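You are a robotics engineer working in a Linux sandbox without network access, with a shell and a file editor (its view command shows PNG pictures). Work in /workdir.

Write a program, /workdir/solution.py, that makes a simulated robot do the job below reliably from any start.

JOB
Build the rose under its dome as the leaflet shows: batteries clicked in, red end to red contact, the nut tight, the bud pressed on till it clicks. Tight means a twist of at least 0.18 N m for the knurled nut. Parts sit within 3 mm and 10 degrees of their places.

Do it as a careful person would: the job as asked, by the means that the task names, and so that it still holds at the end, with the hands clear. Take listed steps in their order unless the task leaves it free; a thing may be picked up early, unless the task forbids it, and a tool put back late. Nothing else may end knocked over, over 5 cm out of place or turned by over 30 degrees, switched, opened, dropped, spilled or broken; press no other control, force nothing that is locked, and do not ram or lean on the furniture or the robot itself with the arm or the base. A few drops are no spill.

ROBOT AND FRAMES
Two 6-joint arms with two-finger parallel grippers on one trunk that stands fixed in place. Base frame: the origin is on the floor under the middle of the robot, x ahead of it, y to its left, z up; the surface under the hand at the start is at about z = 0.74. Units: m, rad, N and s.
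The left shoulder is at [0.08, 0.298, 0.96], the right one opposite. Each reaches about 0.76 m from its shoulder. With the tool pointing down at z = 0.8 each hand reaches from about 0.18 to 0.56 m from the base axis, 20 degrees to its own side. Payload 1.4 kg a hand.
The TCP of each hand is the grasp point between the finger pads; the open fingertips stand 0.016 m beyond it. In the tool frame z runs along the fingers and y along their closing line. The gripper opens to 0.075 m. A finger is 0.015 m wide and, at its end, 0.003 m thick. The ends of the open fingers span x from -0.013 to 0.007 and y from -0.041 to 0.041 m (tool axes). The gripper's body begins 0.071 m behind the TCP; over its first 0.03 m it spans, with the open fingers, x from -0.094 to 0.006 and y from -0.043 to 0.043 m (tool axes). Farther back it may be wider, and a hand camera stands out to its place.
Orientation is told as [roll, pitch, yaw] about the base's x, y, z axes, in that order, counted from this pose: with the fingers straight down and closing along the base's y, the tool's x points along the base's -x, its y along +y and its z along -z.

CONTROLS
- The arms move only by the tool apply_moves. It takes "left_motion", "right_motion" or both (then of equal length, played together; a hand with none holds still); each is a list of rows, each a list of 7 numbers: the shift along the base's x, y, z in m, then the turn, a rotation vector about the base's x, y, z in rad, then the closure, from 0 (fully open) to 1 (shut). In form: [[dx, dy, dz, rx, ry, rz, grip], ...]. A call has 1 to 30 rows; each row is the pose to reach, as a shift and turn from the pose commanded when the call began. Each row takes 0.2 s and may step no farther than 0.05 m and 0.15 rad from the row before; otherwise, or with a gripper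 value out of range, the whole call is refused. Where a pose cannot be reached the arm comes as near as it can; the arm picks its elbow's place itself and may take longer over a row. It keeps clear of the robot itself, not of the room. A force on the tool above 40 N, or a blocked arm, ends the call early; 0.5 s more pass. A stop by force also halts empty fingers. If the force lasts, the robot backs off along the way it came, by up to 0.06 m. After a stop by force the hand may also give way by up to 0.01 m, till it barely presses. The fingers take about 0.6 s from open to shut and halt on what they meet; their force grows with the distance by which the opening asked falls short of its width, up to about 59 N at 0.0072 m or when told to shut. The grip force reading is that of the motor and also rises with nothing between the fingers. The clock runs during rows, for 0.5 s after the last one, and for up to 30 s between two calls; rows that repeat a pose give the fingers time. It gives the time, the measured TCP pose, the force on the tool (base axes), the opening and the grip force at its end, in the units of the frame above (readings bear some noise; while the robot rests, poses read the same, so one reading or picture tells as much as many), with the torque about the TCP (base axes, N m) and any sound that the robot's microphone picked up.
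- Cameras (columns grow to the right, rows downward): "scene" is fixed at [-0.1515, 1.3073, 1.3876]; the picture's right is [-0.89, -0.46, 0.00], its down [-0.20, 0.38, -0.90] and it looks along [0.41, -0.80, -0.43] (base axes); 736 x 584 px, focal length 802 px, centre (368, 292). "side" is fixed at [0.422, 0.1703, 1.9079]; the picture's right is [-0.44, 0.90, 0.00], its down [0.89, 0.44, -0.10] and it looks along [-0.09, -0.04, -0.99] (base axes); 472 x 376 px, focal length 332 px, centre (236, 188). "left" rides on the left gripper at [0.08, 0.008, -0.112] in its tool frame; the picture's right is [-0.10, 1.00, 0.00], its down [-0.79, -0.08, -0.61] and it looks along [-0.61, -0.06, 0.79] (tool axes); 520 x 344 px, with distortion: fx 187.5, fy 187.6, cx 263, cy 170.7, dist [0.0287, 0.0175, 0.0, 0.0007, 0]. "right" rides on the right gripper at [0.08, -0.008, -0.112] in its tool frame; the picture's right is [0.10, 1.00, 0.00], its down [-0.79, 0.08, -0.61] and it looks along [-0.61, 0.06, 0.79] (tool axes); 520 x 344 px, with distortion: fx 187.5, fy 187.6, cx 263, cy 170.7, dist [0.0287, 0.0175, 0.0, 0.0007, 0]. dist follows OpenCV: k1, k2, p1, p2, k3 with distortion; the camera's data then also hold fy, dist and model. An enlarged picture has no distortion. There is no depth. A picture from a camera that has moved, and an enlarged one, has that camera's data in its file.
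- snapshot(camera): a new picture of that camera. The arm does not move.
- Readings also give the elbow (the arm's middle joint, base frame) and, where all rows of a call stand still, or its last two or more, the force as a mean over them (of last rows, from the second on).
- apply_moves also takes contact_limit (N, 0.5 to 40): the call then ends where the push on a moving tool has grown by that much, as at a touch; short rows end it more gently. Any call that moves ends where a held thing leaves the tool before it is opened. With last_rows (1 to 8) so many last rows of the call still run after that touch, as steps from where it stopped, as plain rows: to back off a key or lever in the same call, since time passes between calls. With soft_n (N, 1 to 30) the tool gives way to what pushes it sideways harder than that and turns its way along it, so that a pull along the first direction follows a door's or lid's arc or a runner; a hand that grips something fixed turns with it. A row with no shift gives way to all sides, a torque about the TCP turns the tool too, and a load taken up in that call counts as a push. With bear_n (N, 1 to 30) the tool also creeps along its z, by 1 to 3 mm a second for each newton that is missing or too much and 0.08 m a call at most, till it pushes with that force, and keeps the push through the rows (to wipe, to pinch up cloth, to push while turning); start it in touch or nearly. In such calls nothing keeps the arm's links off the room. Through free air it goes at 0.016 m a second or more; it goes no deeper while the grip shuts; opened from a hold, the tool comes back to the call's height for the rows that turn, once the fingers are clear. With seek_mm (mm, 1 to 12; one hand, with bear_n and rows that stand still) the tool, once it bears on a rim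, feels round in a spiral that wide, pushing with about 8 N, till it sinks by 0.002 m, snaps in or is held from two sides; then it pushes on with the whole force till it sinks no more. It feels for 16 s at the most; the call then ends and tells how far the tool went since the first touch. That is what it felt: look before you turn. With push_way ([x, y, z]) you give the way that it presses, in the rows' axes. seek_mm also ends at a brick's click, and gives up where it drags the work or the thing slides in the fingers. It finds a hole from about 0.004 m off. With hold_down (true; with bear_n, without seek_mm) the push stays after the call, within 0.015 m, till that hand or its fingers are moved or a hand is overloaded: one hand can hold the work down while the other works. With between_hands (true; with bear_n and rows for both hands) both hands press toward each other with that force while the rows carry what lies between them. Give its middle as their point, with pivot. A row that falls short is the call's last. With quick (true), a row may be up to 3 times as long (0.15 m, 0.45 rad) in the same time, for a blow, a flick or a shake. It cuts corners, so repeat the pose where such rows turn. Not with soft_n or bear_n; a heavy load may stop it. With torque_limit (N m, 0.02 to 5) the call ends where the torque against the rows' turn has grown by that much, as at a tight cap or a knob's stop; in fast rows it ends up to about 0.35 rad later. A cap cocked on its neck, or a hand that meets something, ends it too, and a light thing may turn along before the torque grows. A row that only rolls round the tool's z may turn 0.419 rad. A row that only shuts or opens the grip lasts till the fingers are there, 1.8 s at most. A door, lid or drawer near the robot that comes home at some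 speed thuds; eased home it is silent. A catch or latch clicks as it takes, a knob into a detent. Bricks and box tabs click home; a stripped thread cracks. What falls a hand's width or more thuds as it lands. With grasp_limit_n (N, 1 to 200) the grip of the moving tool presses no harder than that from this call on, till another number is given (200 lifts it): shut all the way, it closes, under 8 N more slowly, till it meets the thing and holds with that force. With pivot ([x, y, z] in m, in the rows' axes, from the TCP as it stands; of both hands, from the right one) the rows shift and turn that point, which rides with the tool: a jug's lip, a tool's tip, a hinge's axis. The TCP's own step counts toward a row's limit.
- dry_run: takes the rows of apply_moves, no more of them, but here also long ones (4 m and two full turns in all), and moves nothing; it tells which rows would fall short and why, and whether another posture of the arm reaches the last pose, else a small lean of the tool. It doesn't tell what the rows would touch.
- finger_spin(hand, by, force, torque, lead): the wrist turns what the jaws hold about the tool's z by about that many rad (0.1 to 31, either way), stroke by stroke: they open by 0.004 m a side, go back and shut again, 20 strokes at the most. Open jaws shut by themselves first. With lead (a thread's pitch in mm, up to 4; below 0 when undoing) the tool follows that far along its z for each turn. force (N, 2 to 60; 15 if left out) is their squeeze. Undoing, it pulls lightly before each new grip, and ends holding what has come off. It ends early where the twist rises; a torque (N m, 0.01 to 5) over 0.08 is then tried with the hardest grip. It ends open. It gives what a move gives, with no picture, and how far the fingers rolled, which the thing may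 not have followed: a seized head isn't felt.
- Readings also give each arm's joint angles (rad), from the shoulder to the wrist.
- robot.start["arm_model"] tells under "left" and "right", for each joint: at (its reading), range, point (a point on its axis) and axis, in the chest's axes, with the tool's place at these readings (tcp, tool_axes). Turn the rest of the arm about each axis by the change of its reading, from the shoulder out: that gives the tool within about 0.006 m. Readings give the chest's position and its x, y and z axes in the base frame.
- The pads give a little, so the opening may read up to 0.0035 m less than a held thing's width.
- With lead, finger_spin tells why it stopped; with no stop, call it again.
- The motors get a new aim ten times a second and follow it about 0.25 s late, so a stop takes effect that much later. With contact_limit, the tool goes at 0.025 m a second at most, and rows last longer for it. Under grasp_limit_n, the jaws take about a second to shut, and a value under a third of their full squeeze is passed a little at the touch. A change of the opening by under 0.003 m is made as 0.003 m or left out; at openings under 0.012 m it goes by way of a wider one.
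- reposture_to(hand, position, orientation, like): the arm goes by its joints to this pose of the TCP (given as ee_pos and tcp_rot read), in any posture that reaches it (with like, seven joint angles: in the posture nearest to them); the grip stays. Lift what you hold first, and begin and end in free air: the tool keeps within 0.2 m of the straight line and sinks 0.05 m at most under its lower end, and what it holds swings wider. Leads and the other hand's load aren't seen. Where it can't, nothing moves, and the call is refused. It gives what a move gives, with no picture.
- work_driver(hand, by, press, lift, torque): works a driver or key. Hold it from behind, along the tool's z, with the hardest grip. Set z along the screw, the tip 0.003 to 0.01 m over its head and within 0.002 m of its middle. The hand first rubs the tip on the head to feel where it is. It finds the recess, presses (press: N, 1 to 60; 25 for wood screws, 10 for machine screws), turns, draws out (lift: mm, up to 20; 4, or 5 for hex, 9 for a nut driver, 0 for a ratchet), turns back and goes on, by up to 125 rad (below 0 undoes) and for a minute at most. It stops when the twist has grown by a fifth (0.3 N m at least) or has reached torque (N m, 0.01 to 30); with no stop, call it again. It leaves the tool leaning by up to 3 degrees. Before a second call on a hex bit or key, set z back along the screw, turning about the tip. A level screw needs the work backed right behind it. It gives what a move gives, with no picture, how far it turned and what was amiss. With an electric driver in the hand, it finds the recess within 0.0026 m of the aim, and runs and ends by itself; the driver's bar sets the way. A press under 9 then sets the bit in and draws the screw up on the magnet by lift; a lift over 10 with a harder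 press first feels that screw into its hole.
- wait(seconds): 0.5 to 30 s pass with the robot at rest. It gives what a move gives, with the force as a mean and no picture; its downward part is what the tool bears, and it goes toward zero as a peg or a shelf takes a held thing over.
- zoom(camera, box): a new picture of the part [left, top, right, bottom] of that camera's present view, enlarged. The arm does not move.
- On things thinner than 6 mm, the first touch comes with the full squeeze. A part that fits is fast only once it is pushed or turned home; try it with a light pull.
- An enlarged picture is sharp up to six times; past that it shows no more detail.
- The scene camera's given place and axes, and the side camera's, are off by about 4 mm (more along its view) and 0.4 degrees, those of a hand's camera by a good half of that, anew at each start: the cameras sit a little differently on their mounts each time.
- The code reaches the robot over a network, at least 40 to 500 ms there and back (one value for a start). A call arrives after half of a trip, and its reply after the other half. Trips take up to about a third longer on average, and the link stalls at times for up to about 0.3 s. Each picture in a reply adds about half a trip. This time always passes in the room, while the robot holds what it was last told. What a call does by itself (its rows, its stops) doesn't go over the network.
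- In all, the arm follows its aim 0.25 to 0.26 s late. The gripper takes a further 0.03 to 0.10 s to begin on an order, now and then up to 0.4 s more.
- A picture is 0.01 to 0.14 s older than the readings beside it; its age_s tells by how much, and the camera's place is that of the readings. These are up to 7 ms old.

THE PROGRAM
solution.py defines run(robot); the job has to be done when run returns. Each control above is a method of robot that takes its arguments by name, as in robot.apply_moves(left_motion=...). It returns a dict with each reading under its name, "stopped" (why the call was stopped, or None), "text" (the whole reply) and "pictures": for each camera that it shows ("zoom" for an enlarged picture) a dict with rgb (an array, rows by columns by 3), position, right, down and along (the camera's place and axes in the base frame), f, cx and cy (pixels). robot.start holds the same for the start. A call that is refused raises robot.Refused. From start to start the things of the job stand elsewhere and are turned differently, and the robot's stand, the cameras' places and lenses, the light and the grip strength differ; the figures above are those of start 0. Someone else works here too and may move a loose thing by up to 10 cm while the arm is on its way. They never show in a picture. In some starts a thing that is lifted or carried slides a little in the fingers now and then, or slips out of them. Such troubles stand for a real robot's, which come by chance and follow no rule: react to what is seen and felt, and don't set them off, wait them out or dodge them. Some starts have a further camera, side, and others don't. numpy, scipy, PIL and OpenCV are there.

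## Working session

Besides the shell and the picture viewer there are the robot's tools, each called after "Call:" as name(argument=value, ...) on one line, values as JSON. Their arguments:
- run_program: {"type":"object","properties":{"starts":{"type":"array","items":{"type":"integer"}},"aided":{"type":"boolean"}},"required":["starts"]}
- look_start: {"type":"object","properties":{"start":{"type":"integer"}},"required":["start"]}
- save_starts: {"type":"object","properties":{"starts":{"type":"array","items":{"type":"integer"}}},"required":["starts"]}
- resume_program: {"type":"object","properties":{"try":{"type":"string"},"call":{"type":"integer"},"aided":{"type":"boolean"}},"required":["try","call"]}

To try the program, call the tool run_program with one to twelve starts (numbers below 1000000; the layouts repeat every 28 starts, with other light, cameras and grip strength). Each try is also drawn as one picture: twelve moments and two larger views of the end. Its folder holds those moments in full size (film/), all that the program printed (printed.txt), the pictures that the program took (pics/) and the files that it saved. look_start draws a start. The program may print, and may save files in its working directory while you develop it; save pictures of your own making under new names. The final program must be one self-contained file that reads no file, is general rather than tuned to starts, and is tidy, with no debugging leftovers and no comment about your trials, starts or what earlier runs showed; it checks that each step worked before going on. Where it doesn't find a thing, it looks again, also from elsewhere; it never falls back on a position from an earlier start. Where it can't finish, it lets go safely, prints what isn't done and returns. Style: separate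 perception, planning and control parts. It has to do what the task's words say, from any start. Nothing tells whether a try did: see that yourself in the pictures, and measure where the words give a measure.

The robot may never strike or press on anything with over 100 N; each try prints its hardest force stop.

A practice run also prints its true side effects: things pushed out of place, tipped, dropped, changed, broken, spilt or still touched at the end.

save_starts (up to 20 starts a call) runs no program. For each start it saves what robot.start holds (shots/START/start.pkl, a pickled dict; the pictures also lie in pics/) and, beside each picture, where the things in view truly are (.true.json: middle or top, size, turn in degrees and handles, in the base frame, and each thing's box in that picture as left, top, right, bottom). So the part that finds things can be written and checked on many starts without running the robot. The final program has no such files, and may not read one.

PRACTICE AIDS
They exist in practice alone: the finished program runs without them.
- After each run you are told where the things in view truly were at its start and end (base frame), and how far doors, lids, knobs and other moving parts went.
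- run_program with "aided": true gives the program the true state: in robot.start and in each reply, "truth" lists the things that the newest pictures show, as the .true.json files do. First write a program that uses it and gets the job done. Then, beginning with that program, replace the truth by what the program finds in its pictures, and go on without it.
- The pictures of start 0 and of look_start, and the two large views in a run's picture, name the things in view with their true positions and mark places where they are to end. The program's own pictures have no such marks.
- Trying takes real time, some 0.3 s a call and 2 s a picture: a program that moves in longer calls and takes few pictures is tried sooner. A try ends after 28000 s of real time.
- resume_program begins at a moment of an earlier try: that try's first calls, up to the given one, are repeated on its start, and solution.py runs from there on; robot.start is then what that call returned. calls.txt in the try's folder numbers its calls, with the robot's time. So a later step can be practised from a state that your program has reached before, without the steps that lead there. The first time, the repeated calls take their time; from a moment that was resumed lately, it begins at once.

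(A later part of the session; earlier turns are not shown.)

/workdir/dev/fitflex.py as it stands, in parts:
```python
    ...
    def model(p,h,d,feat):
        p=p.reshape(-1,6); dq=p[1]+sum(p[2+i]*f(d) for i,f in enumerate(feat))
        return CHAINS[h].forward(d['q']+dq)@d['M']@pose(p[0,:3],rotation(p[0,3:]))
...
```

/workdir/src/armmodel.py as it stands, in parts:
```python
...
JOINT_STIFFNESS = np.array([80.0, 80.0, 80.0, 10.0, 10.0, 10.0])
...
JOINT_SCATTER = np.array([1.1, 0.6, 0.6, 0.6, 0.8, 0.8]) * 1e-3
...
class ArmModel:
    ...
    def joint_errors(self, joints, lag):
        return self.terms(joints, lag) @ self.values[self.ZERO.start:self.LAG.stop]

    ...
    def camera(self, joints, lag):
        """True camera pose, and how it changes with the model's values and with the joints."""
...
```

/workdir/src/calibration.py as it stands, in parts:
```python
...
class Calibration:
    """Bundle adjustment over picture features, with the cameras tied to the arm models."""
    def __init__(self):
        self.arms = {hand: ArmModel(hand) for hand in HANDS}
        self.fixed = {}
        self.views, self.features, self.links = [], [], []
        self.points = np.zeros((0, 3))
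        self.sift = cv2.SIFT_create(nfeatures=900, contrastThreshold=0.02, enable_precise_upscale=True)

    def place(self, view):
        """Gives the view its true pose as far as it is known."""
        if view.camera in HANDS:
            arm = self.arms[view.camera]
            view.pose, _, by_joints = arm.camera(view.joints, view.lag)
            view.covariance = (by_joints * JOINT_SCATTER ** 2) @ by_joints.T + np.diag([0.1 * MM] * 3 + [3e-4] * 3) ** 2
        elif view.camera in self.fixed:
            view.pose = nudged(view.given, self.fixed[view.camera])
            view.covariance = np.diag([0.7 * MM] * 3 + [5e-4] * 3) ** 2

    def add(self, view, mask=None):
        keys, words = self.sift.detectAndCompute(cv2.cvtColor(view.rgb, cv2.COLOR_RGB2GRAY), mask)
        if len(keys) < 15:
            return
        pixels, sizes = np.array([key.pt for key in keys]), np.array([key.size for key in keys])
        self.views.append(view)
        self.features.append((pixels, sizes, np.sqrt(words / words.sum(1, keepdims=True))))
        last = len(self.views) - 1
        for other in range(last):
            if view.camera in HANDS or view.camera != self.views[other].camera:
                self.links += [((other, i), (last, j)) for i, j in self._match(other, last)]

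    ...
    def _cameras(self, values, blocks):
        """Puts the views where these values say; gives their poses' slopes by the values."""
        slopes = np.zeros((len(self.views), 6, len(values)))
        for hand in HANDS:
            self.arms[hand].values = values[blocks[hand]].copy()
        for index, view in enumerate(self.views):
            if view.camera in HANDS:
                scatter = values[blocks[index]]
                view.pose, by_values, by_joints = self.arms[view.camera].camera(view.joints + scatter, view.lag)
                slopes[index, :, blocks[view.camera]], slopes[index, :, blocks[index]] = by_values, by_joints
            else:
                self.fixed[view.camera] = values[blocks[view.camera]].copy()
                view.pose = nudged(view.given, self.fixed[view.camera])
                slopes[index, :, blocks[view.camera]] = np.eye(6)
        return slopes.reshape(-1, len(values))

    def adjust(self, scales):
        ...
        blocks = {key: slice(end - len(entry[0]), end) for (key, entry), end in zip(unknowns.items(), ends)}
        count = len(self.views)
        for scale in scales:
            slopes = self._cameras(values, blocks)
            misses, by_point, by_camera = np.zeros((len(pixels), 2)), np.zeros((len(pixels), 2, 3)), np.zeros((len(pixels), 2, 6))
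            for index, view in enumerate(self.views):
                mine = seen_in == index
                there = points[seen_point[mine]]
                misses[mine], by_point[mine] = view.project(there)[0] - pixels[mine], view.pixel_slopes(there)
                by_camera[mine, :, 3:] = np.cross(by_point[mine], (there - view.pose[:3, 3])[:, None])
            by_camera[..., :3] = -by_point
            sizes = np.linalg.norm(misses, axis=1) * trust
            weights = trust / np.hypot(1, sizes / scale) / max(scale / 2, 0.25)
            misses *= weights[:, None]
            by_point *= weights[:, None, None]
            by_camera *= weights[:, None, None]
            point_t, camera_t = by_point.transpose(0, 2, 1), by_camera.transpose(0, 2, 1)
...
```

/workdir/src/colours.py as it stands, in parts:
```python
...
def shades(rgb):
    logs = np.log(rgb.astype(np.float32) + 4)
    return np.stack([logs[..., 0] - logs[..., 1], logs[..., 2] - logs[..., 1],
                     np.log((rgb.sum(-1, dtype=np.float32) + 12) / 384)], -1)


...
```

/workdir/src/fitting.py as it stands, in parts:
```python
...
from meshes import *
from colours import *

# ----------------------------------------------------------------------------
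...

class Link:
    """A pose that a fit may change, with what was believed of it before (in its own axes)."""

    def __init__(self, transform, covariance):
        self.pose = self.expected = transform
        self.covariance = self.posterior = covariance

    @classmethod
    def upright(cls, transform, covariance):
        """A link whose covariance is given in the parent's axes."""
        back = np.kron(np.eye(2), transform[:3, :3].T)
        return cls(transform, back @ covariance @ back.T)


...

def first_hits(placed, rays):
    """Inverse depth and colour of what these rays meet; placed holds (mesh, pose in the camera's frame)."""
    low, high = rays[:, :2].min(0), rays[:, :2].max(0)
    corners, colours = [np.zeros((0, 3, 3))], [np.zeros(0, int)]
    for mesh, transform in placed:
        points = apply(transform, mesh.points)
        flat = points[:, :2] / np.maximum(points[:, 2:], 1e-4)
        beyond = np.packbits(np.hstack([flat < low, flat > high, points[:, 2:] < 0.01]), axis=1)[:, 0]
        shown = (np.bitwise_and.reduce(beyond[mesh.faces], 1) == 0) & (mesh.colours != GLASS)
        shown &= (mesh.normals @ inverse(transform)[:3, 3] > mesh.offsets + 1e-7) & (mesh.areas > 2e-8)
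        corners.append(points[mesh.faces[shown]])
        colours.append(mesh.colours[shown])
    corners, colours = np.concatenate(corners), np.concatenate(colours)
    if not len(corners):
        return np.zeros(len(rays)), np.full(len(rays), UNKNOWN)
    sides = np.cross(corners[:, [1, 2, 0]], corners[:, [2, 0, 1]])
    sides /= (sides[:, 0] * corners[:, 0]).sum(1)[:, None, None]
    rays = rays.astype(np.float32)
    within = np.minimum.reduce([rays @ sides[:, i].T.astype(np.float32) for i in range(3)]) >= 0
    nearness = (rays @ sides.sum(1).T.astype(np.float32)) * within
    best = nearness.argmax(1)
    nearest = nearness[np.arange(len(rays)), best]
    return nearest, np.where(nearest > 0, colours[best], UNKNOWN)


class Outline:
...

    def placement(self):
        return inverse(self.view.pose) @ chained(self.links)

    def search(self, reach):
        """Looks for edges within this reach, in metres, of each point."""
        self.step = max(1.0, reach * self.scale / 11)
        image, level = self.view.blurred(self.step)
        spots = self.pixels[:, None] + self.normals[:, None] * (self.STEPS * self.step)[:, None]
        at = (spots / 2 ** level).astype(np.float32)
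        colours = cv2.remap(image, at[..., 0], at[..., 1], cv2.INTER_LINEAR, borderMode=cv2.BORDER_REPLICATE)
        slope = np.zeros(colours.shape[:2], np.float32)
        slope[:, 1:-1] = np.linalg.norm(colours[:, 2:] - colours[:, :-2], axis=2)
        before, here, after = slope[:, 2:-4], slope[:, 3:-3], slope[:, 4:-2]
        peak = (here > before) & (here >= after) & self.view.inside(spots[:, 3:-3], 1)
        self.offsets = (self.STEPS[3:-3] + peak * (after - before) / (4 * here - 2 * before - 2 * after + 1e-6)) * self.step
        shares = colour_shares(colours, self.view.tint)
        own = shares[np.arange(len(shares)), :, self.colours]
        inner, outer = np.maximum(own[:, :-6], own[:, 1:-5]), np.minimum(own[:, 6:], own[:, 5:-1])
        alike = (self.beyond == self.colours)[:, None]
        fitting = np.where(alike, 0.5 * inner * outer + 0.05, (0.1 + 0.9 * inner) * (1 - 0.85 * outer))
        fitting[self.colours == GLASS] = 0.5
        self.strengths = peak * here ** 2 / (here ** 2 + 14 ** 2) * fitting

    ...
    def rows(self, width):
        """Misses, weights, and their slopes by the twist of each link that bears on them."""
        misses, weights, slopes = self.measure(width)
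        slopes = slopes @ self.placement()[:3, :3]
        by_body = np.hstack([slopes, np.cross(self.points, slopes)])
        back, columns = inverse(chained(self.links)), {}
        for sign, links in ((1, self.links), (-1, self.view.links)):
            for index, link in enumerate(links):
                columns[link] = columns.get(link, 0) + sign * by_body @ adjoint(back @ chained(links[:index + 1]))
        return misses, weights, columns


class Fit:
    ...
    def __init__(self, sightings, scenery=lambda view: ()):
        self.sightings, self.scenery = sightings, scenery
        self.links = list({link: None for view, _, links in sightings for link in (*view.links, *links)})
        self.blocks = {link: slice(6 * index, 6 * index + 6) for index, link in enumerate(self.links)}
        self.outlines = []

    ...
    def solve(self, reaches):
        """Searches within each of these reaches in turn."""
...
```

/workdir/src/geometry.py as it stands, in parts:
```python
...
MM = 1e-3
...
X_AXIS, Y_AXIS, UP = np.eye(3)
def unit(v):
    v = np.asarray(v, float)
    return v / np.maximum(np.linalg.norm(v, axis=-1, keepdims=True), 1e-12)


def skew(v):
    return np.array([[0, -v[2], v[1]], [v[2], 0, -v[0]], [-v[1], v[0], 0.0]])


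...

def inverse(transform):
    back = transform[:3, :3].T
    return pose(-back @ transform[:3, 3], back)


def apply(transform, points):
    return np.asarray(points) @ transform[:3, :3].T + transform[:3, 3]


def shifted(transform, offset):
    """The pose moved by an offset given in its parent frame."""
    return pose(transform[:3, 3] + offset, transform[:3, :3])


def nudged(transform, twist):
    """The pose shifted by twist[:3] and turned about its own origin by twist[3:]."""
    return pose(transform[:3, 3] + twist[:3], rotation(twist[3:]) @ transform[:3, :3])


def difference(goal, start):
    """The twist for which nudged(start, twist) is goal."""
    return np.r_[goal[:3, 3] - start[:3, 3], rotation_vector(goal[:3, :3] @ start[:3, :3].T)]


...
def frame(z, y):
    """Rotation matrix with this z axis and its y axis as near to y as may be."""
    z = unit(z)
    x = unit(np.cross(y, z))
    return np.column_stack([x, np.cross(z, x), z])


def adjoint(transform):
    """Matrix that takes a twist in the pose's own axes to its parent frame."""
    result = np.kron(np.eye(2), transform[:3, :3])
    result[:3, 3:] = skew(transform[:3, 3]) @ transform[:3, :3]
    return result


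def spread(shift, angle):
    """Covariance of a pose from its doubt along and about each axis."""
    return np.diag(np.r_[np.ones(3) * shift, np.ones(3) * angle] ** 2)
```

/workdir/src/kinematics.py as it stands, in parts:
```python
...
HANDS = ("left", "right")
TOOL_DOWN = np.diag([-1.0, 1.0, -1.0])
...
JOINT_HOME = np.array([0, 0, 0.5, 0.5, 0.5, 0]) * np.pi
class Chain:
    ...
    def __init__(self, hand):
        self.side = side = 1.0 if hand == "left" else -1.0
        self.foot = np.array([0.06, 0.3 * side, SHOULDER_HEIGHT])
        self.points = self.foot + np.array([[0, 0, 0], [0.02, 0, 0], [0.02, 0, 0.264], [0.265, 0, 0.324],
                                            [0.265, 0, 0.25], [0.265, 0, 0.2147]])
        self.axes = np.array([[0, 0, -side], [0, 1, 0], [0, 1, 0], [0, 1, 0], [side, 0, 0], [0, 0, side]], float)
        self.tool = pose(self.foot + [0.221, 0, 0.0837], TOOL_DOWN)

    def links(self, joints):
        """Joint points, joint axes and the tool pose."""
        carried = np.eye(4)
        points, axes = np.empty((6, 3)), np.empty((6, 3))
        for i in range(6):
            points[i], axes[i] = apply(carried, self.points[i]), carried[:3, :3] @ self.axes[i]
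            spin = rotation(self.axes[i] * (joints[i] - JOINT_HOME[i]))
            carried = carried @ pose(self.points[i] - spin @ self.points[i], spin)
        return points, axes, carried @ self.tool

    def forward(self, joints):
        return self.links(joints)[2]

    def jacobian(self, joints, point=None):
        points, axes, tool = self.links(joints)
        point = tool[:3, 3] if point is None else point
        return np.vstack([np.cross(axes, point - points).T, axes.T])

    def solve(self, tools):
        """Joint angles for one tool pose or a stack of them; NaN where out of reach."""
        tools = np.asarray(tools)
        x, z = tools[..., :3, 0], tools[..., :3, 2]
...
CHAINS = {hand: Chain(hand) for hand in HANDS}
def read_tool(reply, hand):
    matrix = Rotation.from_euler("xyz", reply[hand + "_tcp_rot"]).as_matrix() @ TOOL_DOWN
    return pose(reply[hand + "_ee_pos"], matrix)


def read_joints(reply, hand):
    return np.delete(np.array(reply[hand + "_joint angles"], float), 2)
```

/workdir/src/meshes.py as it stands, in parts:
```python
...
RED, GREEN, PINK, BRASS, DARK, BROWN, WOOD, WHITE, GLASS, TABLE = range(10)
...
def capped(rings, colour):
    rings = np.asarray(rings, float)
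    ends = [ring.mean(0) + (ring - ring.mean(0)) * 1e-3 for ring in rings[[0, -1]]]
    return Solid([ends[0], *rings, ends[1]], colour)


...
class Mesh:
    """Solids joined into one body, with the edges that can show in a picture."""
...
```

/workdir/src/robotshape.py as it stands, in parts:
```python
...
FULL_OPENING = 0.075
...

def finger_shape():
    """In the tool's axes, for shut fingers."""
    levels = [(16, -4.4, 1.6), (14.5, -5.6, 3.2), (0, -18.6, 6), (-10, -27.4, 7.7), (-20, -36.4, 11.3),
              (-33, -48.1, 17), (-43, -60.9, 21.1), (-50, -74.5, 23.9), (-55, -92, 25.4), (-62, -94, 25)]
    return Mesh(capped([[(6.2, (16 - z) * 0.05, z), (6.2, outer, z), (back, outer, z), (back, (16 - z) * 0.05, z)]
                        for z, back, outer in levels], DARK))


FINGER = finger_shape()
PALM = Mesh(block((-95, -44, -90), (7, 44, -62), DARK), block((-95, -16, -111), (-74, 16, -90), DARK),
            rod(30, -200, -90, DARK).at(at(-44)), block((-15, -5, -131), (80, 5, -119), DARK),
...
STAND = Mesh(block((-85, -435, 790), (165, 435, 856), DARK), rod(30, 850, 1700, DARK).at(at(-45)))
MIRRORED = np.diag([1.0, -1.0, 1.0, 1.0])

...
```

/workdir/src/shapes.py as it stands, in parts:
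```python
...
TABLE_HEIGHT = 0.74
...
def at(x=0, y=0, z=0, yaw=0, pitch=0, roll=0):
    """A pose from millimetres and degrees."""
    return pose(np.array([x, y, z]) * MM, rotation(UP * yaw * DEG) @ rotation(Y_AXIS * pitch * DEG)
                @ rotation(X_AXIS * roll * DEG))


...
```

```bash
cd /workdir && df -h /workdir | tail -1 && du -sh runs shots && python - <<'E'
import re
s=open('src/kinematics.py').read()
a=s.index('        self.tool = pose(self.foot'); b=s.index('    def jacobian')
s=s[:a]+'''        self.tool = pose(self.foot + [0.221, 0, 0.0837], TOOL_DOWN)
        self.twists = np.zeros((6, 4, 4))
        self.twists[:, :3, :3] = [skew(axis) for axis in self.axes]
        self.twists[:, :3, 3] = np.cross(self.points, self.axes)

    def carried(self, joints):
        """How each link has moved from the home posture, for one posture or a stack of them."""
        angles = (np.asarray(joints) - JOINT_HOME)[..., None, None]
        moves = np.eye(4) + np.sin(angles) * self.twists + (1 - np.cos(angles)) * (self.twists @ self.twists)
        for i in range(1, 6):
            moves[..., i, :, :] = moves[..., i - 1, :, :] @ moves[..., i, :, :]
        return moves

    def links(self, joints):
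        """Joint points, joint axes and the tool pose."""
        moves = self.carried(joints)
        points = (moves[:, :3, :3] @ self.points[..., None])[..., 0] + moves[:, :3, 3]
        return points, (moves[:, :3, :3] @ self.axes[..., None])[..., 0], moves[5] @ self.tool

    def forward(self, joints):
        return self.carried(joints)[..., 5, :, :] @ self.tool

'''+s[b:]
a=s.index('def read_joints')
s=s[:a]+'''def read_joints(reply, hand):
    """The joint readings, steadied by the tool's reading."""
    joints = np.delete(np.array(reply[hand + "_joint angles"], float), 2)
    slopes = CHAINS[hand].jacobian(joints)
    miss = difference(read_tool(reply, hand), CHAINS[hand].forward(joints))
    return joints + slopes.T @ np.linalg.solve(slopes @ slopes.T + spread(0.45, 1.45), miss)
'''
open('src/kinematics.py','w').write(s)
s=open('src/geometry.py').read()
a=s.index('def inverse'); b=s.index('def shifted')
s=s[:a]+'''def inverse(transform):
    return np.linalg.inv(transform)


def apply(transform, points):
    """Points as placed by a pose, or by each of a stack of poses."""
    if transform.ndim == 2:
        return np.asarray(points) @ transform[:3, :3].T + transform[:3, 3]
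    return points @ np.swapaxes(transform[..., :3, :3], -1, -2) + transform[..., None, :3, 3]


'''+s[b:]
a=s.index('def shifted'); b=s.index('def nudged')
s=s[:a]+'''def shifted(transform, offset):
    """The pose moved by an offset given in its parent frame."""
    result = transform.copy()
    result[..., :3, 3] += offset
    return result


'''+s[b:]
s+='''

def between(start, goal, count):
    """So many poses on the straight way from start to goal, both included."""
    twist = difference(goal, start)
    return np.array([nudged(start, twist * share) for share in np.linspace(0, 1, count)])


def turn_angles(first, second):
    """The angles between poses."""
    trace = (first[..., :3, :3] * second[..., :3, :3]).sum((-1, -2))
    return np.arccos(np.clip((trace - 1) / 2, -1, 1))
'''
open('src/geometry.py','w').write(s)
s=open('src/robotshape.py').read()
a=s.index('MIRRORED')
s=s[:a]+'''

def fingers_shape(width):
    return Mesh(*[capped(finger_rings(width * 500) * (1, side, 1), DARK) for side in (1, -1)])


def link_poses(model, joints):
    """The poses of the arm's links up to the wrist, then of the tool, at these true joint angles."""
    ends = np.array([pose(point) for point in model.chain.points[:5]] + [model.chain.tool])
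    return (model.foot @ model.chain.carried(joints) @ ends)[..., [0, 1, 2, 3, 5], :, :]
'''
s=s.replace('''def finger_shape():
    """In the tool's axes, for shut fingers."""''','''def finger_rings(gap):
    """Sections of the finger on the tool's +y side, this many millimetres from the middle."""''')
s=s.replace('''    return Mesh(capped([[(6.2, (16 - z) * 0.05, z), (6.2, outer, z), (back, outer, z), (back, (16 - z) * 0.05, z)]
                        for z, back, outer in levels], DARK))''','''    return np.array([[(6.2, (16 - z) * 0.05, z), (6.2, outer, z), (back, outer, z), (back, (16 - z) * 0.05, z)]
                     for z, back, outer in levels]) + (0, gap, 0)''').replace('FINGER = finger_shape()\n','')
open('src/robotshape.py','w').write(s)
s=open('src/fitting.py').read()
a=s.index('class Link'); b=s.index('def first_hits')
s=s[:a]+s[b:]
s=s.replace("for link in (*view.links, *links)})","for link in (*view.links, *links)\n                           if link.covariance is not None})")
s=s.replace('''                columns[link] = columns.get(link, 0) + sign * by_body @ adjoint(back @ chained(links[:index + 1]))''','''                if link.covariance is not None:
                    columns[link] = columns.get(link, 0) + sign * by_body @ adjoint(back @ chained(links[:index + 1]))''')
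s=s.replace('from colours import *','from colours import *\nfrom views import *')
open('src/fitting.py','w').write(s)
s=open('src/colours.py').read()
s+='''

def table_tint(pictures):
    """The commonest shade of middling brightness in these pictures: that of the table."""
    seen = np.vstack([shades(cv2.GaussianBlur(rgb, (0, 0), 1.5)[::4, ::4]).reshape(-1, 3) for rgb in pictures])
    seen = seen[(seen[:, 2] > -0.3) & (seen[:, 2] < 0.5)]
    counts, reds, blues = np.histogram2d(seen[:, 0], seen[:, 1], [np.arange(-0.3, 0.3, 0.01), np.arange(-0.7, 0.2, 0.01)])
    red, blue = np.unravel_index(cv2.GaussianBlur(counts, (0, 0), 1).argmax(), counts.shape)
    return reds[red] + 0.005, blues[blue] + 0.005
'''
open('src/colours.py','w').write(s)
E
cat > src/views.py <<'E'
from functools import cached_property
import cv2
import numpy as np
from geometry import *
from kinematics import *
from colours import *

# ----------------------------------------------------------------------------
# Pictures, and the uncertain poses that their cameras hang on.
# ----------------------------------------------------------------------------


class Link:
    """A pose that a fit may change, with what was believed of it before (in its own axes); rigid if no doubt is given."""

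    def __init__(self, transform, covariance=None):
        self.pose = self.expected = transform
        self.covariance = self.posterior = covariance

    @classmethod
    def upright(cls, transform, covariance):
        """A link whose covariance is given in the parent's axes."""
        back = np.kron(np.eye(2), transform[:3, :3].T)
        return cls(transform, back @ covariance @ back.T)


def chained(links):
    result = np.eye(4)
    for link in links:
        result = result @ link.pose
    return result


class View:
    """A picture without distortion; stances tell how the arms stood when it was taken."""

    def __init__(self, camera, picture, stances):
        self.camera, self.stances = camera, stances
        self.rgb = np.ascontiguousarray(picture["rgb"])
        self.focal = float(picture["f"])
        self.centre = np.array([picture["cx"], picture["cy"]]) - 0.5
        self.size = np.array(self.rgb.shape[1::-1])
        if picture.get("dist") is not None:
            flat = np.array([[self.focal, 0, self.centre[0]], [0, self.focal, self.centre[1]], [0, 0, 1]])
            lens = flat.copy()
            lens[1, 1] = picture.get("fy", self.focal)
            maps = cv2.initUndistortRectifyMap(lens, np.array(picture["dist"], float), None, flat,
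                                               tuple(map(int, self.size)), cv2.CV_32FC1)
            self.rgb = cv2.remap(self.rgb, *maps, cv2.INTER_CUBIC, borderMode=cv2.BORDER_REPLICATE)
        self.given = pose(picture["position"], frame(picture["along"], picture["down"]))
        self.links = [Link(self.given)]
        self.tint = (0, 0)
        self.pyramid = [cv2.GaussianBlur(self.rgb.astype(np.float32), (0, 0), 0.6)]

    @property
    def pose(self):
        return chained(self.links)

    def pixels(self, local):
        """Pixels of points given in the camera's frame."""
        return local[..., :2] * (self.focal / np.maximum(local[..., 2:], 0.01)) + self.centre

    def project(self, points):
        return self.pixels(apply(inverse(self.pose), points))

    def rays(self, pixels):
        flat = (np.asarray(pixels, float) - self.centre) / self.focal
        return unit(np.concatenate([flat, np.ones_like(flat[..., :1])], -1) @ self.pose[:3, :3].T)

    def inside(self, pixels, margin=0):
        return ((pixels >= margin) & (pixels <= self.size - 1 - margin)).all(-1)

    def pixel_slopes(self, points):
        """How the pixels of points change with the points: (..., 2, 3)."""
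        local = apply(inverse(self.pose), points)
        depth = np.maximum(local[..., 2:], 0.01)
        axes = self.pose[:3, :3].T
        return (axes[:2] - (local[..., :2] / depth)[..., None] * axes[2]) * (self.focal / depth)[..., None]

    def blurred(self, step):
        """The picture, halved so often that samples this many pixels apart do not alias, and how often."""
        level = max(0, int(np.log2(step * 1.2)))
        while len(self.pyramid) <= level:
            self.pyramid.append(cv2.pyrDown(self.pyramid[-1]))
        return self.pyramid[level], level

    def sample(self, pixels, step=1.0):
        """The colours at a grid of pixels."""
        image, level = self.blurred(step)
        spots = (pixels / 2 ** level).astype(np.float32)
        return cv2.remap(image, spots[..., 0], spots[..., 1], cv2.INTER_LINEAR, borderMode=cv2.BORDER_REPLICATE)
E
python - <<'E'
s=open('/workdir/src/fitting.py').read()
s=s.replace('''        image, level = self.view.blurred(self.step)
''','').replace('''        at = (spots / 2 ** level).astype(np.float32)
        colours = cv2.remap(image, at[..., 0], at[..., 1], cv2.INTER_LINEAR, borderMode=cv2.BORDER_REPLICATE)
''','''        colours = self.view.sample(spots, self.step)
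''')
open('/workdir/src/fitting.py','w').write(s)
E
cat > src/control.py <<'E'
import numpy as np
from scipy.spatial.transform import Rotation
from geometry import *
from kinematics import *
from armmodel import *
from robotshape import *

# ----------------------------------------------------------------------------
# CONTROL: rows for the arms, with their errors and their friction made up for.
# ----------------------------------------------------------------------------
FRICTION_LAG = np.array([3.5, 10.0, 3.5, 3.5, 5.8, 5.8]) * 1e-3
ROW_SHIFT, ROW_TURN, ROW_JOINT = 0.044, 0.13, 0.25
MOST_ROWS = 30


class Trouble(Exception):
    """A step did not go as planned."""


class Stance:
    """How an arm stands at rest: its readings, how far they lag the command, and its opening."""

    def __init__(self, model, joints, lag, width):
        self.model, self.joints, self.lag, self.width = model, joints, lag, width

    @property
    def true_joints(self):
        return self.joints + self.model.joint_errors(self.joints, self.lag)

    @property
    def tool(self):
        return self.model.tool(self.joints, self.lag)


class Arm:
    """What is known of one arm and what it was last told."""

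    def __init__(self, model, reply):
        self.model, self.hand, self.chain = model, model.hand, model.chain
        self.command, self.command_known = read_tool(reply, self.hand), False
        self.closure, self.weight = 0.0, 0.0
        self.read(reply)

    def read(self, reply):
        joints = read_joints(reply, self.hand)
        lag = np.nan_to_num(self.chain.solve(self.command) - joints)
        self.stance = Stance(self.model, joints, lag, reply[self.hand + "_width"])

    @property
    def tool(self):
        return self.stance.tool

    @property
    def joints(self):
        return self.stance.true_joints

    @property
    def width(self):
        return self.stance.width

    def yielding(self, joints, force):
        """How far the joints have to lag for the tool to push with this force."""
        return self.chain.jacobian(joints)[:3].T @ force / JOINT_STIFFNESS

    def commands(self, path):
        """Poses to command so that the true joints pass these angles, one after the other."""
        before, poses = self.joints, []
        drag = np.clip((self.stance.lag - self.yielding(before, self.weight * UP)) / FRICTION_LAG, -1, 1)
        for joints in path:
            drag = np.clip(drag + (joints - before) / 0.002, -1, 1)
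            lag = drag * FRICTION_LAG + self.yielding(joints, self.weight * UP)
            readings = joints - self.model.joint_errors(joints - self.model.values[self.model.ZERO], lag)
            poses.append(self.chain.forward(readings + lag))
            before = joints
        return poses

    def paced(self, path, speed):
        """The joint angles for each row along a path from where the arm stands; speed 1 is the fastest."""
        corners = np.vstack([self.joints, path])
        parts = np.ceil(abs(np.diff(corners, axis=0)).max(1) / 0.03 + 1e-9).astype(int)
        dense = np.vstack([np.linspace(a, b, n, endpoint=False) for a, b, n in zip(corners, corners[1:], parts)]
                          + [corners[-1]])
        tools = self.chain.forward(dense)
        steps = np.max([np.linalg.norm(np.diff(tools[:, :3, 3], axis=0), axis=1) / ROW_SHIFT,
                        turn_angles(tools[1:], tools[:-1]) / ROW_TURN,
                        abs(np.diff(dense, axis=0)).max(1) / ROW_JOINT], 0)
        way = np.r_[0, np.cumsum(steps + 1e-9)] / speed
        shares = np.ones(int(np.ceil(way[-1])) + 1)
        shares[[0, -1]] = 0.5
        marks = np.cumsum(shares) / shares.sum() * way[-1]
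        return np.column_stack([np.interp(marks, way, angles) for angles in dense.T])


class Rig:
    """The robot's controls."""

    def __init__(self, robot, models):
        self.robot, self.reply = robot, robot.start
        self.arms = {hand: Arm(models[hand], robot.start) for hand in HANDS}
        self.heard = ""

    def call(self, name, **arguments):
        self.reply = getattr(self.robot, name)(**arguments)
        self.heard += self.reply["text"]
        return self.reply

    def read(self, hands):
        for hand in hands:
            self.arms[hand].read(self.reply)

    def stances(self):
        return {hand: arm.stance for hand, arm in self.arms.items()}

    def play(self, poses, **options):
        """Commands these poses for each hand, a row each; gives the reason if a call ended early."""
        count = max(map(len, poses.values()))
        for first in range(0, count, MOST_ROWS):
            motions = {}
            for hand, row_poses in poses.items():
                arm = self.arms[hand]
                batch = [row_poses[min(row, len(row_poses) - 1)] for row in range(first, min(count, first + MOST_ROWS))]
                motions[hand + "_motion"] = [[*map(float, difference(goal, arm.command)), arm.closure] for goal in batch]
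                arm.command = batch[-1]
            stopped = self.call("apply_moves", **motions, **options)["stopped"]
            if stopped or "bear_n" in options:
                for hand in poses:
                    self.arms[hand].command, self.arms[hand].command_known = read_tool(self.reply, hand), False
            self.read(poses)
            if stopped:
                return stopped
        return None

    def regain(self, hand):
        """Makes the commanded pose known again; only in free air."""
        arm = self.arms[hand]
        if not arm.command_known:
            angles = Rotation.from_matrix(arm.command[:3, :3] @ TOOL_DOWN).as_euler("xyz")
            self.call("reposture_to", hand=hand, position=arm.command[:3, 3].tolist(), orientation=angles.tolist(),
                      like=list(self.reply[hand + "_joint angles"]))
            arm.command_known = True
            self.read([hand])

    def follow(self, paths, speed=1.0):
        """Moves the hands along paths of true joint angles."""
        stopped = self.play({hand: self.arms[hand].commands(self.arms[hand].paced(path, speed))
                             for hand, path in paths.items()})
        if stopped:
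            raise Trouble(stopped)

    def open_to(self, hand, width):
        self.arms[hand].closure = float(np.clip(1 - width / FULL_OPENING, 0, 1))
        self.play({hand: [self.arms[hand].command]})

    def shut(self, hand, force=200):
        self.arms[hand].closure = 1.0
        self.play({hand: [self.arms[hand].command]}, grasp_limit_n=force)
E
python - <<'E'
s=open('/workdir/src/calibration.py').read()
a=s.index('    def place'); b=s.index('    def add')
s=s[:a]+'''    def tool_link(self, stance):
        slopes = stance.model.chain.jacobian(stance.true_joints)
        return Link.upright(stance.tool, (slopes * JOINT_SCATTER ** 2) @ slopes.T + spread(0.1 * MM, 3e-4))

    def place(self, views):
        """Hangs the views on their true poses as far as known; gives the tool link for each stance."""
        stances = {stance for view in views for stance in view.stances.values()}
        tools, stands = {stance: self.tool_link(stance) for stance in stances}, {}
        for view in views:
            if view.camera in HANDS:
                view.links = [tools[view.stances[view.camera]], Link(self.arms[view.camera].camera_in_tool)]
            else:
                stand = Link(nudged(view.given, self.fixed.get(view.camera, np.zeros(6))), spread(0.7 * MM, 7e-4))
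                view.links = [stands.setdefault(view.camera, stand)]
        return tools

'''+s[b:]
s=s.replace('''                view.pose, by_values, by_joints = self.arms[view.camera].camera(view.joints + scatter, view.lag)
''','''                stance = view.stances[view.camera]
                placed, by_values, by_joints = self.arms[view.camera].camera(stance.joints + scatter, stance.lag)
''').replace('''                view.pose = nudged(view.given, self.fixed[view.camera])
                slopes[index, :, blocks[view.camera]] = np.eye(6)
''','''                placed = nudged(view.given, self.fixed[view.camera])
                slopes[index, :, blocks[view.camera]] = np.eye(6)
            view.links = [Link(placed)]
''').replace('view.project(there)[0]','view.project(there)')
s=s.replace('''        self.sift = cv2.SIFT_create(nfeatures=900, contrastThreshold=0.02, enable_precise_upscale=True)
''','').replace('''        keys, words = self.sift.''','''        sift = cv2.SIFT_create(nfeatures=900, contrastThreshold=0.02, enable_precise_upscale=True)
        keys, words = sift.''')
open('/workdir/src/calibration.py','w').write(s)
E
sed -n 1,40p runs/009_start1/calls.txt | cut -c1-200 | head -8; cat runs/007_start0/pics/001_left.json; ls runs/007_start0/pics | head -14
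```

```text
/dev/vda        252G  2.0G   80G   3% /
448M	runs
116M	shots
1 1.6 s apply_moves
2 3.5 s apply_moves
3 4.8 s apply_moves
4 5.9 s apply_moves
5 7.1 s apply_moves
6 8.2 s apply_moves
7 9.4 s apply_moves
8 10.6 s apply_moves
000_left.json
000_left.png
000_right.json
000_right.png
000_scene.json
000_scene.png
000_side.json
000_side.png
009_left.json
009_left.png
010_zoom.json
010_zoom.png
013_left.json
013_left.pngcat: runs/007_start0/pics/001_left.json: No such file or directory
```

```bash
cd /workdir && cat > src/cameras.py <<'E'
import numpy as np
from geometry import *
from kinematics import *
from views import *
from shapes import *

# ----------------------------------------------------------------------------
# Taking pictures.
# ----------------------------------------------------------------------------
SHARPEST_ZOOM = 6


class Cameras:
    """Takes whole and enlarged pictures."""

    def __init__(self, rig, calibration):
        self.rig, self.calibration = rig, calibration
        self.lenses = {name: View(name, picture, rig.stances()) for name, picture in rig.robot.start["pictures"].items()}
        self.fixed = [name for name in self.lenses if name not in HANDS]
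        self.tints = dict.fromkeys(self.lenses, (0, 0))

    def take(self, camera, box=None):
        if box is None:
            picture = self.rig.call("snapshot", camera=camera)["pictures"][camera]
        else:
            picture = self.rig.call("zoom", camera=camera, box=[float(edge) for edge in box])["pictures"]["zoom"]
        view = View(camera, picture, self.rig.stances())
        view.tint = self.tints[camera]
        self.calibration.place([view])
        return view

    def lens(self, camera):
        """The camera's whole view as it stands now; only its geometry is up to date."""
        view = self.lenses[camera]
        view.stances = self.rig.stances()
        self.calibration.place([view])
        return view

    def enlarge(self, camera, points):
        """A picture that just holds these points, or None if they are out of view."""
        lens = self.lens(camera)
        pixels = lens.project(points)
        if not lens.inside(pixels.mean(0), 4):
            return None
        low, high = np.clip([pixels.min(0), pixels.max(0)], 0, lens.size)
        span = lens.size * np.clip(((high - low) / lens.size).max() * 1.1, 1 / SHARPEST_ZOOM, 1)
        corner = np.clip((low + high - span) / 2, 0, lens.size - span)
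        return self.take(camera, [*corner, *(corner + span)])

    def tiles(self, camera, points, zoom):
        """Enlarged pictures that between them show these points."""
        lens = self.lens(camera)
        pixels = lens.project(points)
        pixels = pixels[lens.inside(pixels)]
        span, views = lens.size / zoom, []
        corners = np.stack(np.meshgrid(*np.linspace(0, lens.size - span, 16).T), -1).reshape(-1, 2)
        shown = ((pixels[:, None] >= corners) & (pixels[:, None] <= corners + span)).all(-1)
        while shown.sum(0).max(initial=0) > 0.03 * len(pixels):
            best = shown.sum(0).argmax()
            views.append(self.take(camera, [*corners[best], *(corners[best] + span)]))
            shown = shown[~shown[:, best]]
        return views
E
cat > src/survey.py <<'E'
import numpy as np
from geometry import *
from kinematics import *
from shapes import *

# ----------------------------------------------------------------------------
# The first round of pictures, from high above the bench.
# ----------------------------------------------------------------------------
SURVEY_POSTURES = np.array([
    [-0.18, -0.01, 1.93, 1.37, 0.99, 0.40], [-0.39, 0.69, 0.65, 1.40, 1.09, 1.48], [0.93, -0.93, 2.29, 1.19, 2.24, 1.56],
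    [0.66, -0.30, 2.07, 0.85, 1.58, 0.56], [-0.46, -0.10, 1.88, 1.20, 1.01, -1.23], [-1.34, -0.21, 2.05, 0.71, 0.76, -1.86],
    [-1.09, 0.17, 1.64, 1.04, 0.91, -1.77], [-0.40, 0.80, 0.66, 1.37, 1.18, -1.84], [0.07, 0.44, 1.45, 0.91, 2.19, -1.94],
    [0.50, 0.10, 0.95, 1.39, 1.32, -1.02], [0.09, 0.44, 1.25, 1.29, 0.99, -1.61], [0.13, 0.15, 1.79, 0.50, 1.07, -0.57]])
PARKED = np.array([-0.4, -0.55, 1.6, 1.3, np.pi / 2, 0])
BENCH = np.stack(np.meshgrid(np.arange(0.18, 0.81, 0.03), np.arange(-0.66, 0.76, 0.03), [TABLE_HEIGHT + 0.01]), -1).reshape(-1, 3)


def survey(rig, cameras):
    """Gives the pictures for the calibration, all pictures of the bench, and those of each hand's own fingers."""
    whole, enlarged, fingers = [], [], {}
    for arm in rig.arms.values():
        arm.closure = 0.8
    for index, posture in enumerate(SURVEY_POSTURES):
        rig.follow({hand: [posture] for hand in HANDS})
        for hand in HANDS:
            rig.regain(hand)
            whole.append(cameras.take(hand))
            width, height = whole[-1].size
            enlarged += [cameras.take(hand, [left, 0, left + width / 2, height / 2]) for left in (0, width / 2)]
            if index == 0:
                fingers[hand] = [whole[-3 + 2], cameras.enlarge(hand, apply(rig.arms[hand].tool, [[0, 0, 0.03], [0, 0, -0.065]]))]
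    rig.follow({hand: [PARKED] for hand in HANDS})
    for camera in cameras.fixed:
        whole += [cameras.take(camera)] + cameras.tiles(camera, BENCH, 2.6)
    return whole, whole + enlarged, fingers
E
sed -i 's/whole\[-3 + 2\]/whole[-1]/' src/survey.py
cat > dev/harness.py <<'E'
"""dev: record and replay"""
import sys; sys.path.insert(0,'/workdir/src')
import pickle,time,os,glob,cv2,traceback
import numpy as np
np.set_printoptions(precision=4,suppress=True,linewidth=200)
def strip(r): return {k:({c:{a:b for a,b in p.items() if a!='rgb'} for c,p in v.items()} if k=='pictures' else v) for k,v in r.items()}
class Recorder:
    def __init__(s,robot,first=0):
        s.r=robot; s.start=robot.start; s.Refused=robot.Refused; s.n=first; s.f=open('replies.pkl','wb'); pickle.dump((first,'start',{},strip(robot.start)),s.f)
    def __getattr__(s,name):
        if name.startswith('__'): raise AttributeError(name)
        def call(**kw):
            try: r=getattr(s.r,name)(**kw)
            except s.Refused as e:
                s.n+=1; pickle.dump((s.n,name,kw,{'refused':str(e)}),s.f); s.f.flush(); raise
            s.n+=1; pickle.dump((s.n,name,kw,strip(r)),s.f); s.f.flush(); return r
        return call
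def records(run):
    out=[]
    with open(f'{run}/replies.pkl','rb') as f:
        while True:
            try: out.append(pickle.load(f))
            except EOFError: return out
def path_of(run): return run if run.startswith('/') else sorted(glob.glob(f'/workdir/runs/{run}*'))[-1]
class End(BaseException): pass
class Replay:
    class Refused(Exception): pass
    def __init__(s,run,after=None):
        s.run=path_of(run); s.log=records(s.run); s.i=0 if after is None else after-s.log[0][0]; s.n=s.log[s.i][0]; s.start=s.full(s.log[s.i]); s.base=s.log[0][0]
    def full(s,rec):
        n,name,kw,r=rec
        for c,p in (r.get('pictures') or {}).items():
            f=f'{s.run}/pics/{n:03d}_{c}.png'
            if os.path.exists(f): r={**r,'pictures':{**r['pictures'],c:{**p,'rgb':cv2.imread(f)[:,:,::-1].copy()}}}
        return r
    def __getattr__(s,name):
        if name.startswith('__'): raise AttributeError(name)
        def call(**kw):
            s.i+=1
            if s.i>=len(s.log): raise End('end of record')
            rec=s.log[s.i]; s.n=rec[0]
            if rec[1]!=name or rec[2].get('camera')!=kw.get('camera'): raise End(f'call {rec[0]}: recorded {rec[1]} {rec[2].get("camera")}, asked {name} {kw.get("camera")}')
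            if 'refused' in rec[3]: raise s.Refused(rec[3]['refused'])
            return s.full(rec)
        return call
E
cat > solution.py <<'E'
import sys; sys.path.insert(0,'/workdir/dev')
from harness import *
from calibration import *
from control import *
from cameras import *
from survey import *
def run(robot):
    robot=Recorder(robot); t=time.time()
    cal=Calibration(); rig=Rig(robot,cal.arms); cams=Cameras(rig,cal)
    a,b,f=survey(rig,cams); print(len(a),len(b),time.time()-t,rig.reply['t'])
    print({h:(x.stance.lag*1e3).round(1) for h,x in rig.arms.items()})
E
cd dev && python - <<'E'
from harness import *
from calibration import *
from control import *
from cameras import *
from survey import *
st=pickle.load(open('/workdir/shots/1/start.pkl','rb'))
class R:
    start=st
    def apply_moves(s,**kw): print({k:len(v) for k,v in kw.items()},[(np.linalg.norm(np.diff(np.r_[[[0]*7],v],axis=0)[:,:3],axis=1).max().round(3),np.linalg.norm(np.diff(np.r_[[[0]*7],v],axis=0)[:,3:6],axis=1).max().round(3)) for v in kw.values()]); return {**st,'stopped':None,'text':''}
cal=Calibration(); rig=Rig(R(),cal.arms); cams=Cameras(rig,cal); rig.follow({h:[SURVEY_POSTURES[0]] for h in HANDS}); print(CHAINS['left'].forward(PARKED),CHAINS['right'].forward(SURVEY_POSTURES[2])[:3,3],CHAINS['left'].forward(SURVEY_POSTURES[2])[:3,3])
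E
```

```text
{'left_motion': 8, 'right_motion': 8} [(np.float64(0.032), np.float64(0.127)), (np.float64(0.014), np.float64(0.122))]
[[-0.6472 -0.3894  0.6553  0.2486]
 [-0.2736  0.9211  0.2771  0.3797]
 [-0.7115  0.     -0.7027  1.1588]
 [ 0.      0.      0.      1.    ]] [ 0.2132 -0.2094  1.0352] [0.2132 0.2094 1.0352]
```

Call:
run_program(starts=[28,29])

```text
start 28: the program crashed; ended at 5 s after 6 calls; force stops 0; side effects: none; picture: runs/010_start28/film.png
truly, at the start (base frame, m): dome base middle [0.435, 0.11, 0.767], turned -95.0 degrees; battery cover middle [0.331, -0.187, 0.747], turned 110.0 degrees; rose stem middle [0.445, 0.286, 0.799], turned -89.0 degrees; rose leaf middle [0.224, 0.495, 0.745], turned -115.0 degrees; rose leaf middle [0.272, 0.208, 0.745], turned 107.0 degrees; rose leaf middle [0.27, 0.378, 0.755], turned -164.0 degrees; rose calyx middle [0.313, 0.496, 0.761], turned -114.0 degrees; outer petal middle [0.62, 0.534, 0.744], turned 78.0 degrees; outer petal middle [0.391, 0.445, 0.744], turned -83.0 degrees; outer petal middle [0.612, 0.494, 0.744], turned -141.0 degrees; outer petal middle [0.291, 0.068, 0.744], turned 89.0 degrees; large petal ring middle [0.289, 0.586, 0.76], turned 100.0 degrees; small petal ring middle [0.564, 0.14, 0.757], turned -157.0 degrees; clear dome middle [0.51, -0.219, 0.831], turned -50.0 degrees; battery middle [0.546, 0.022, 0.747], turned -74.0 degrees; battery middle [0.505, -0.085, 0.747], turned 146.0 degrees
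truly, at the end (base frame, m): dome base middle [0.435, 0.11, 0.767], turned -95.0 degrees; battery cover middle [0.331, -0.187, 0.747], turned 110.0 degrees; rose stem middle [0.445, 0.286, 0.799], turned -89.0 degrees; rose leaf middle [0.224, 0.495, 0.745], turned -115.0 degrees; rose leaf middle [0.272, 0.208, 0.745], turned 107.0 degrees; rose leaf middle [0.27, 0.378, 0.755], turned -164.0 degrees; rose calyx middle [0.313, 0.496, 0.761], turned -114.0 degrees; outer petal middle [0.62, 0.534, 0.744], turned 78.0 degrees; outer petal middle [0.391, 0.445, 0.744], turned -83.0 degrees; outer petal middle [0.612, 0.494, 0.744], turned -141.0 degrees; outer petal middle [0.291, 0.068, 0.744], turned 89.0 degrees; large petal ring middle [0.289, 0.586, 0.76], turned 100.0 degrees; small petal ring middle [0.564, 0.14, 0.757], turned -157.0 degrees; clear dome middle [0.51, -0.219, 0.831], turned -50.0 degrees; battery middle [0.546, 0.022, 0.747], turned -74.0 degrees; battery middle [0.505, -0.085, 0.747], turned 146.0 degrees
Traceback (most recent call last):
  File "solution.py", line 10, in run
    a,b,f=survey(rig,cams); print(len(a),len(b),time.time()-t,rig.reply['t'])
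          ~~~~~~^^^^^^^^^^
  File "/workdir/src/survey.py", line 26, in survey
    rig.regain(hand)
    ~~~~~~~~~~^^^^^^
  File "/workdir/src/control.py", line 139, in regain
    like=list(self.reply[hand + "_joint angles"]))
              ~~~~~~~~~~^^^^^^^^^^^^^^^^^^^^^^^^
KeyError: 'right_joint angles'

start 29: the program crashed; ended at 6 s after 6 calls; force stops 0; side effects: none; picture: runs/010_start29/film.png
truly, at the start (base frame, m): dome base middle [0.536, -0.24, 0.767], turned 99.0 degrees; battery cover middle [0.339, -0.417, 0.747], turned 130.0 degrees; rose stem middle [0.505, 0.059, 0.799], turned -91.0 degrees; rose leaf middle [0.559, 0.35, 0.745], turned 17.0 degrees; rose leaf middle [0.507, -0.107, 0.745], turned -84.0 degrees; rose leaf middle [0.334, 0.078, 0.757], turned -168.0 degrees; rose calyx middle [0.3, -0.045, 0.75], turned -114.0 degrees; outer petal middle [0.59, 0.303, 0.76], turned -81.0 degrees; outer petal middle [0.678, 0.138, 0.744], turned 167.0 degrees; outer petal middle [0.453, 0.265, 0.744], turned 11.0 degrees; outer petal middle [0.628, -0.08, 0.744], turned 121.0 degrees; large petal ring middle [0.595, 0.223, 0.776], turned 100.0 degrees; small petal ring middle [0.574, 0.147, 0.773], turned 111.0 degrees; clear dome middle [0.501, -0.412, 0.831], turned 179.0 degrees; battery middle [0.323, -0.185, 0.747], turned -93.0 degrees; battery middle [0.422, -0.277, 0.747], turned -79.0 degrees
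truly, at the end (base frame, m): dome base middle [0.536, -0.24, 0.767], turned 99.0 degrees; battery cover middle [0.339, -0.417, 0.747], turned 130.0 degrees; rose stem middle [0.505, 0.059, 0.799], turned -91.0 degrees; rose leaf middle [0.559, 0.35, 0.745], turned 17.0 degrees; rose leaf middle [0.507, -0.107, 0.745], turned -84.0 degrees; rose leaf middle [0.334, 0.078, 0.757], turned -168.0 degrees; rose calyx middle [0.3, -0.045, 0.75], turned -114.0 degrees; outer petal middle [0.59, 0.303, 0.76], turned -81.0 degrees; outer petal middle [0.678, 0.138, 0.744], turned 167.0 degrees; outer petal middle [0.453, 0.265, 0.744], turned 11.0 degrees; outer petal middle [0.628, -0.08, 0.744], turned 121.0 degrees; large petal ring middle [0.595, 0.223, 0.776], turned 100.0 degrees; small petal ring middle [0.574, 0.147, 0.773], turned 111.0 degrees; clear dome middle [0.501, -0.412, 0.831], turned 179.0 degrees; battery middle [0.323, -0.185, 0.747], turned -93.0 degrees; battery middle [0.422, -0.277, 0.747], turned -79.0 degrees
Traceback (most recent call last):
  File "solution.py", line 10, in run
    a,b,f=survey(rig,cams); print(len(a),len(b),time.time()-t,rig.reply['t'])
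          ~~~~~~^^^^^^^^^^
  File "/workdir/src/survey.py", line 26, in survey
    rig.regain(hand)
    ~~~~~~~~~~^^^^^^
  File "/workdir/src/control.py", line 139, in regain
    like=list(self.reply[hand + "_joint angles"]))
              ~~~~~~~~~~^^^^^^^^^^^^^^^^^^^^^^^^
KeyError: 'right_joint angles'
```

```bash
cd /workdir && python - <<'E'
s=open('src/control.py').read()
s=s.replace('''        joints = read_joints(reply, self.hand)
''','''        self.reading = list(reply[self.hand + "_joint angles"])
        joints = read_joints(reply, self.hand)
''').replace('like=list(self.reply[hand + "_joint angles"]))','like=arm.reading)')
open('src/control.py','w').write(s)
E
sed -i "s/,rig.reply\['t'\])/)/" solution.py; rm -rf runs/010*
```

```text
(no output)
```

Call:
run_program(starts=[0,1])

```text
start 0: the program ran to its end; ended at 50 s after 102 calls; force stops 0; side effects: none; picture: runs/011_start0/film.png
truly, at the start (base frame, m): dome base middle [0.435, 0.11, 0.767], turned -95.0 degrees; battery cover middle [0.331, -0.187, 0.747], turned 110.0 degrees; rose stem middle [0.445, 0.286, 0.799], turned -89.0 degrees; rose leaf middle [0.224, 0.495, 0.745], turned -115.0 degrees; rose leaf middle [0.272, 0.208, 0.745], turned 107.0 degrees; rose leaf middle [0.27, 0.378, 0.755], turned -164.0 degrees; rose calyx middle [0.313, 0.496, 0.761], turned -114.0 degrees; outer petal middle [0.62, 0.534, 0.744], turned 78.0 degrees; outer petal middle [0.391, 0.445, 0.744], turned -83.0 degrees; outer petal middle [0.612, 0.494, 0.744], turned -141.0 degrees; outer petal middle [0.291, 0.068, 0.744], turned 89.0 degrees; large petal ring middle [0.289, 0.586, 0.76], turned 100.0 degrees; small petal ring middle [0.564, 0.14, 0.757], turned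 -157.0 degrees; clear dome middle [0.51, -0.219, 0.831], turned -50.0 degrees; battery middle [0.546, 0.022, 0.747], turned -74.0 degrees; battery middle [0.505, -0.085, 0.747], turned 146.0 degrees
truly, at the end (base frame, m): dome base middle [0.435, 0.11, 0.767], turned -95.0 degrees; battery cover middle [0.331, -0.187, 0.747], turned 110.0 degrees; rose stem middle [0.445, 0.286, 0.799], turned -89.0 degrees; rose leaf middle [0.224, 0.495, 0.745], turned -115.0 degrees; rose leaf middle [0.272, 0.208, 0.745], turned 107.0 degrees; rose leaf middle [0.27, 0.378, 0.755], turned -164.0 degrees; rose calyx middle [0.313, 0.496, 0.761], turned -114.0 degrees; outer petal middle [0.62, 0.534, 0.744], turned 78.0 degrees; outer petal middle [0.391, 0.445, 0.744], turned -83.0 degrees; outer petal middle [0.612, 0.494, 0.744], turned -141.0 degrees; outer petal middle [0.291, 0.068, 0.744], turned 89.0 degrees; large petal ring middle [0.289, 0.586, 0.76], turned 100.0 degrees; small petal ring middle [0.564, 0.14, 0.757], turned -157.0 degrees; clear dome middle [0.51, -0.219, 0.831], turned -50.0 degrees; battery middle [0.546, 0.022, 0.747], turned -74.0 degrees; battery middle [0.505, -0.085, 0.747], turned 146.0 degrees
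37 85 67.70451879501343
{'left': array([-8.8,  0.5, -8.9, 11.5, -5.7, -2. ]), 'right': array([-2. , -8.2, -3.9,  8.3,  1.5,  2. ])}

start 1: the program ran to its end; ended at 41 s after 101 calls; force stops 0; side effects: none; picture: runs/011_start1/film.png
truly, at the start (base frame, m): dome base middle [0.536, -0.24, 0.767], turned 99.0 degrees; battery cover middle [0.339, -0.417, 0.747], turned 130.0 degrees; rose stem middle [0.505, 0.059, 0.799], turned -91.0 degrees; rose leaf middle [0.559, 0.35, 0.745], turned 17.0 degrees; rose leaf middle [0.507, -0.107, 0.745], turned -84.0 degrees; rose leaf middle [0.334, 0.078, 0.757], turned -168.0 degrees; rose calyx middle [0.3, -0.045, 0.75], turned -114.0 degrees; outer petal middle [0.59, 0.303, 0.76], turned -81.0 degrees; outer petal middle [0.678, 0.138, 0.744], turned 167.0 degrees; outer petal middle [0.453, 0.265, 0.744], turned 11.0 degrees; outer petal middle [0.628, -0.08, 0.744], turned 121.0 degrees; large petal ring middle [0.595, 0.223, 0.776], turned 100.0 degrees; small petal ring middle [0.574, 0.147, 0.773], turned 111.0 degrees; clear dome middle [0.501, -0.412, 0.831], turned 179.0 degrees; battery middle [0.323, -0.185, 0.747], turned -93.0 degrees; battery middle [0.422, -0.277, 0.747], turned -79.0 degrees
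truly, at the end (base frame, m): dome base middle [0.536, -0.24, 0.767], turned 99.0 degrees; battery cover middle [0.339, -0.417, 0.747], turned 130.0 degrees; rose stem middle [0.505, 0.059, 0.799], turned -91.0 degrees; rose leaf middle [0.559, 0.35, 0.745], turned 17.0 degrees; rose leaf middle [0.507, -0.107, 0.745], turned -84.0 degrees; rose leaf middle [0.334, 0.078, 0.757], turned -168.0 degrees; rose calyx middle [0.3, -0.045, 0.75], turned -114.0 degrees; outer petal middle [0.59, 0.303, 0.76], turned -81.0 degrees; outer petal middle [0.678, 0.138, 0.744], turned 167.0 degrees; outer petal middle [0.453, 0.265, 0.744], turned 11.0 degrees; outer petal middle [0.628, -0.08, 0.744], turned 121.0 degrees; large petal ring middle [0.595, 0.223, 0.776], turned 100.0 degrees; small petal ring middle [0.574, 0.147, 0.773], turned 111.0 degrees; clear dome middle [0.501, -0.412, 0.831], turned 179.0 degrees; battery middle [0.323, -0.185, 0.747], turned -93.0 degrees; battery middle [0.422, -0.277, 0.747], turned -79.0 degrees
36 84 65.22244310379028
{'left': array([ -4.8,   8.1, -12.2,  13.8,   1.7,   3.3]), 'right': array([ -8.4,   5.9, -15.7,  13.8,  -1. ,  -0.6])}
```

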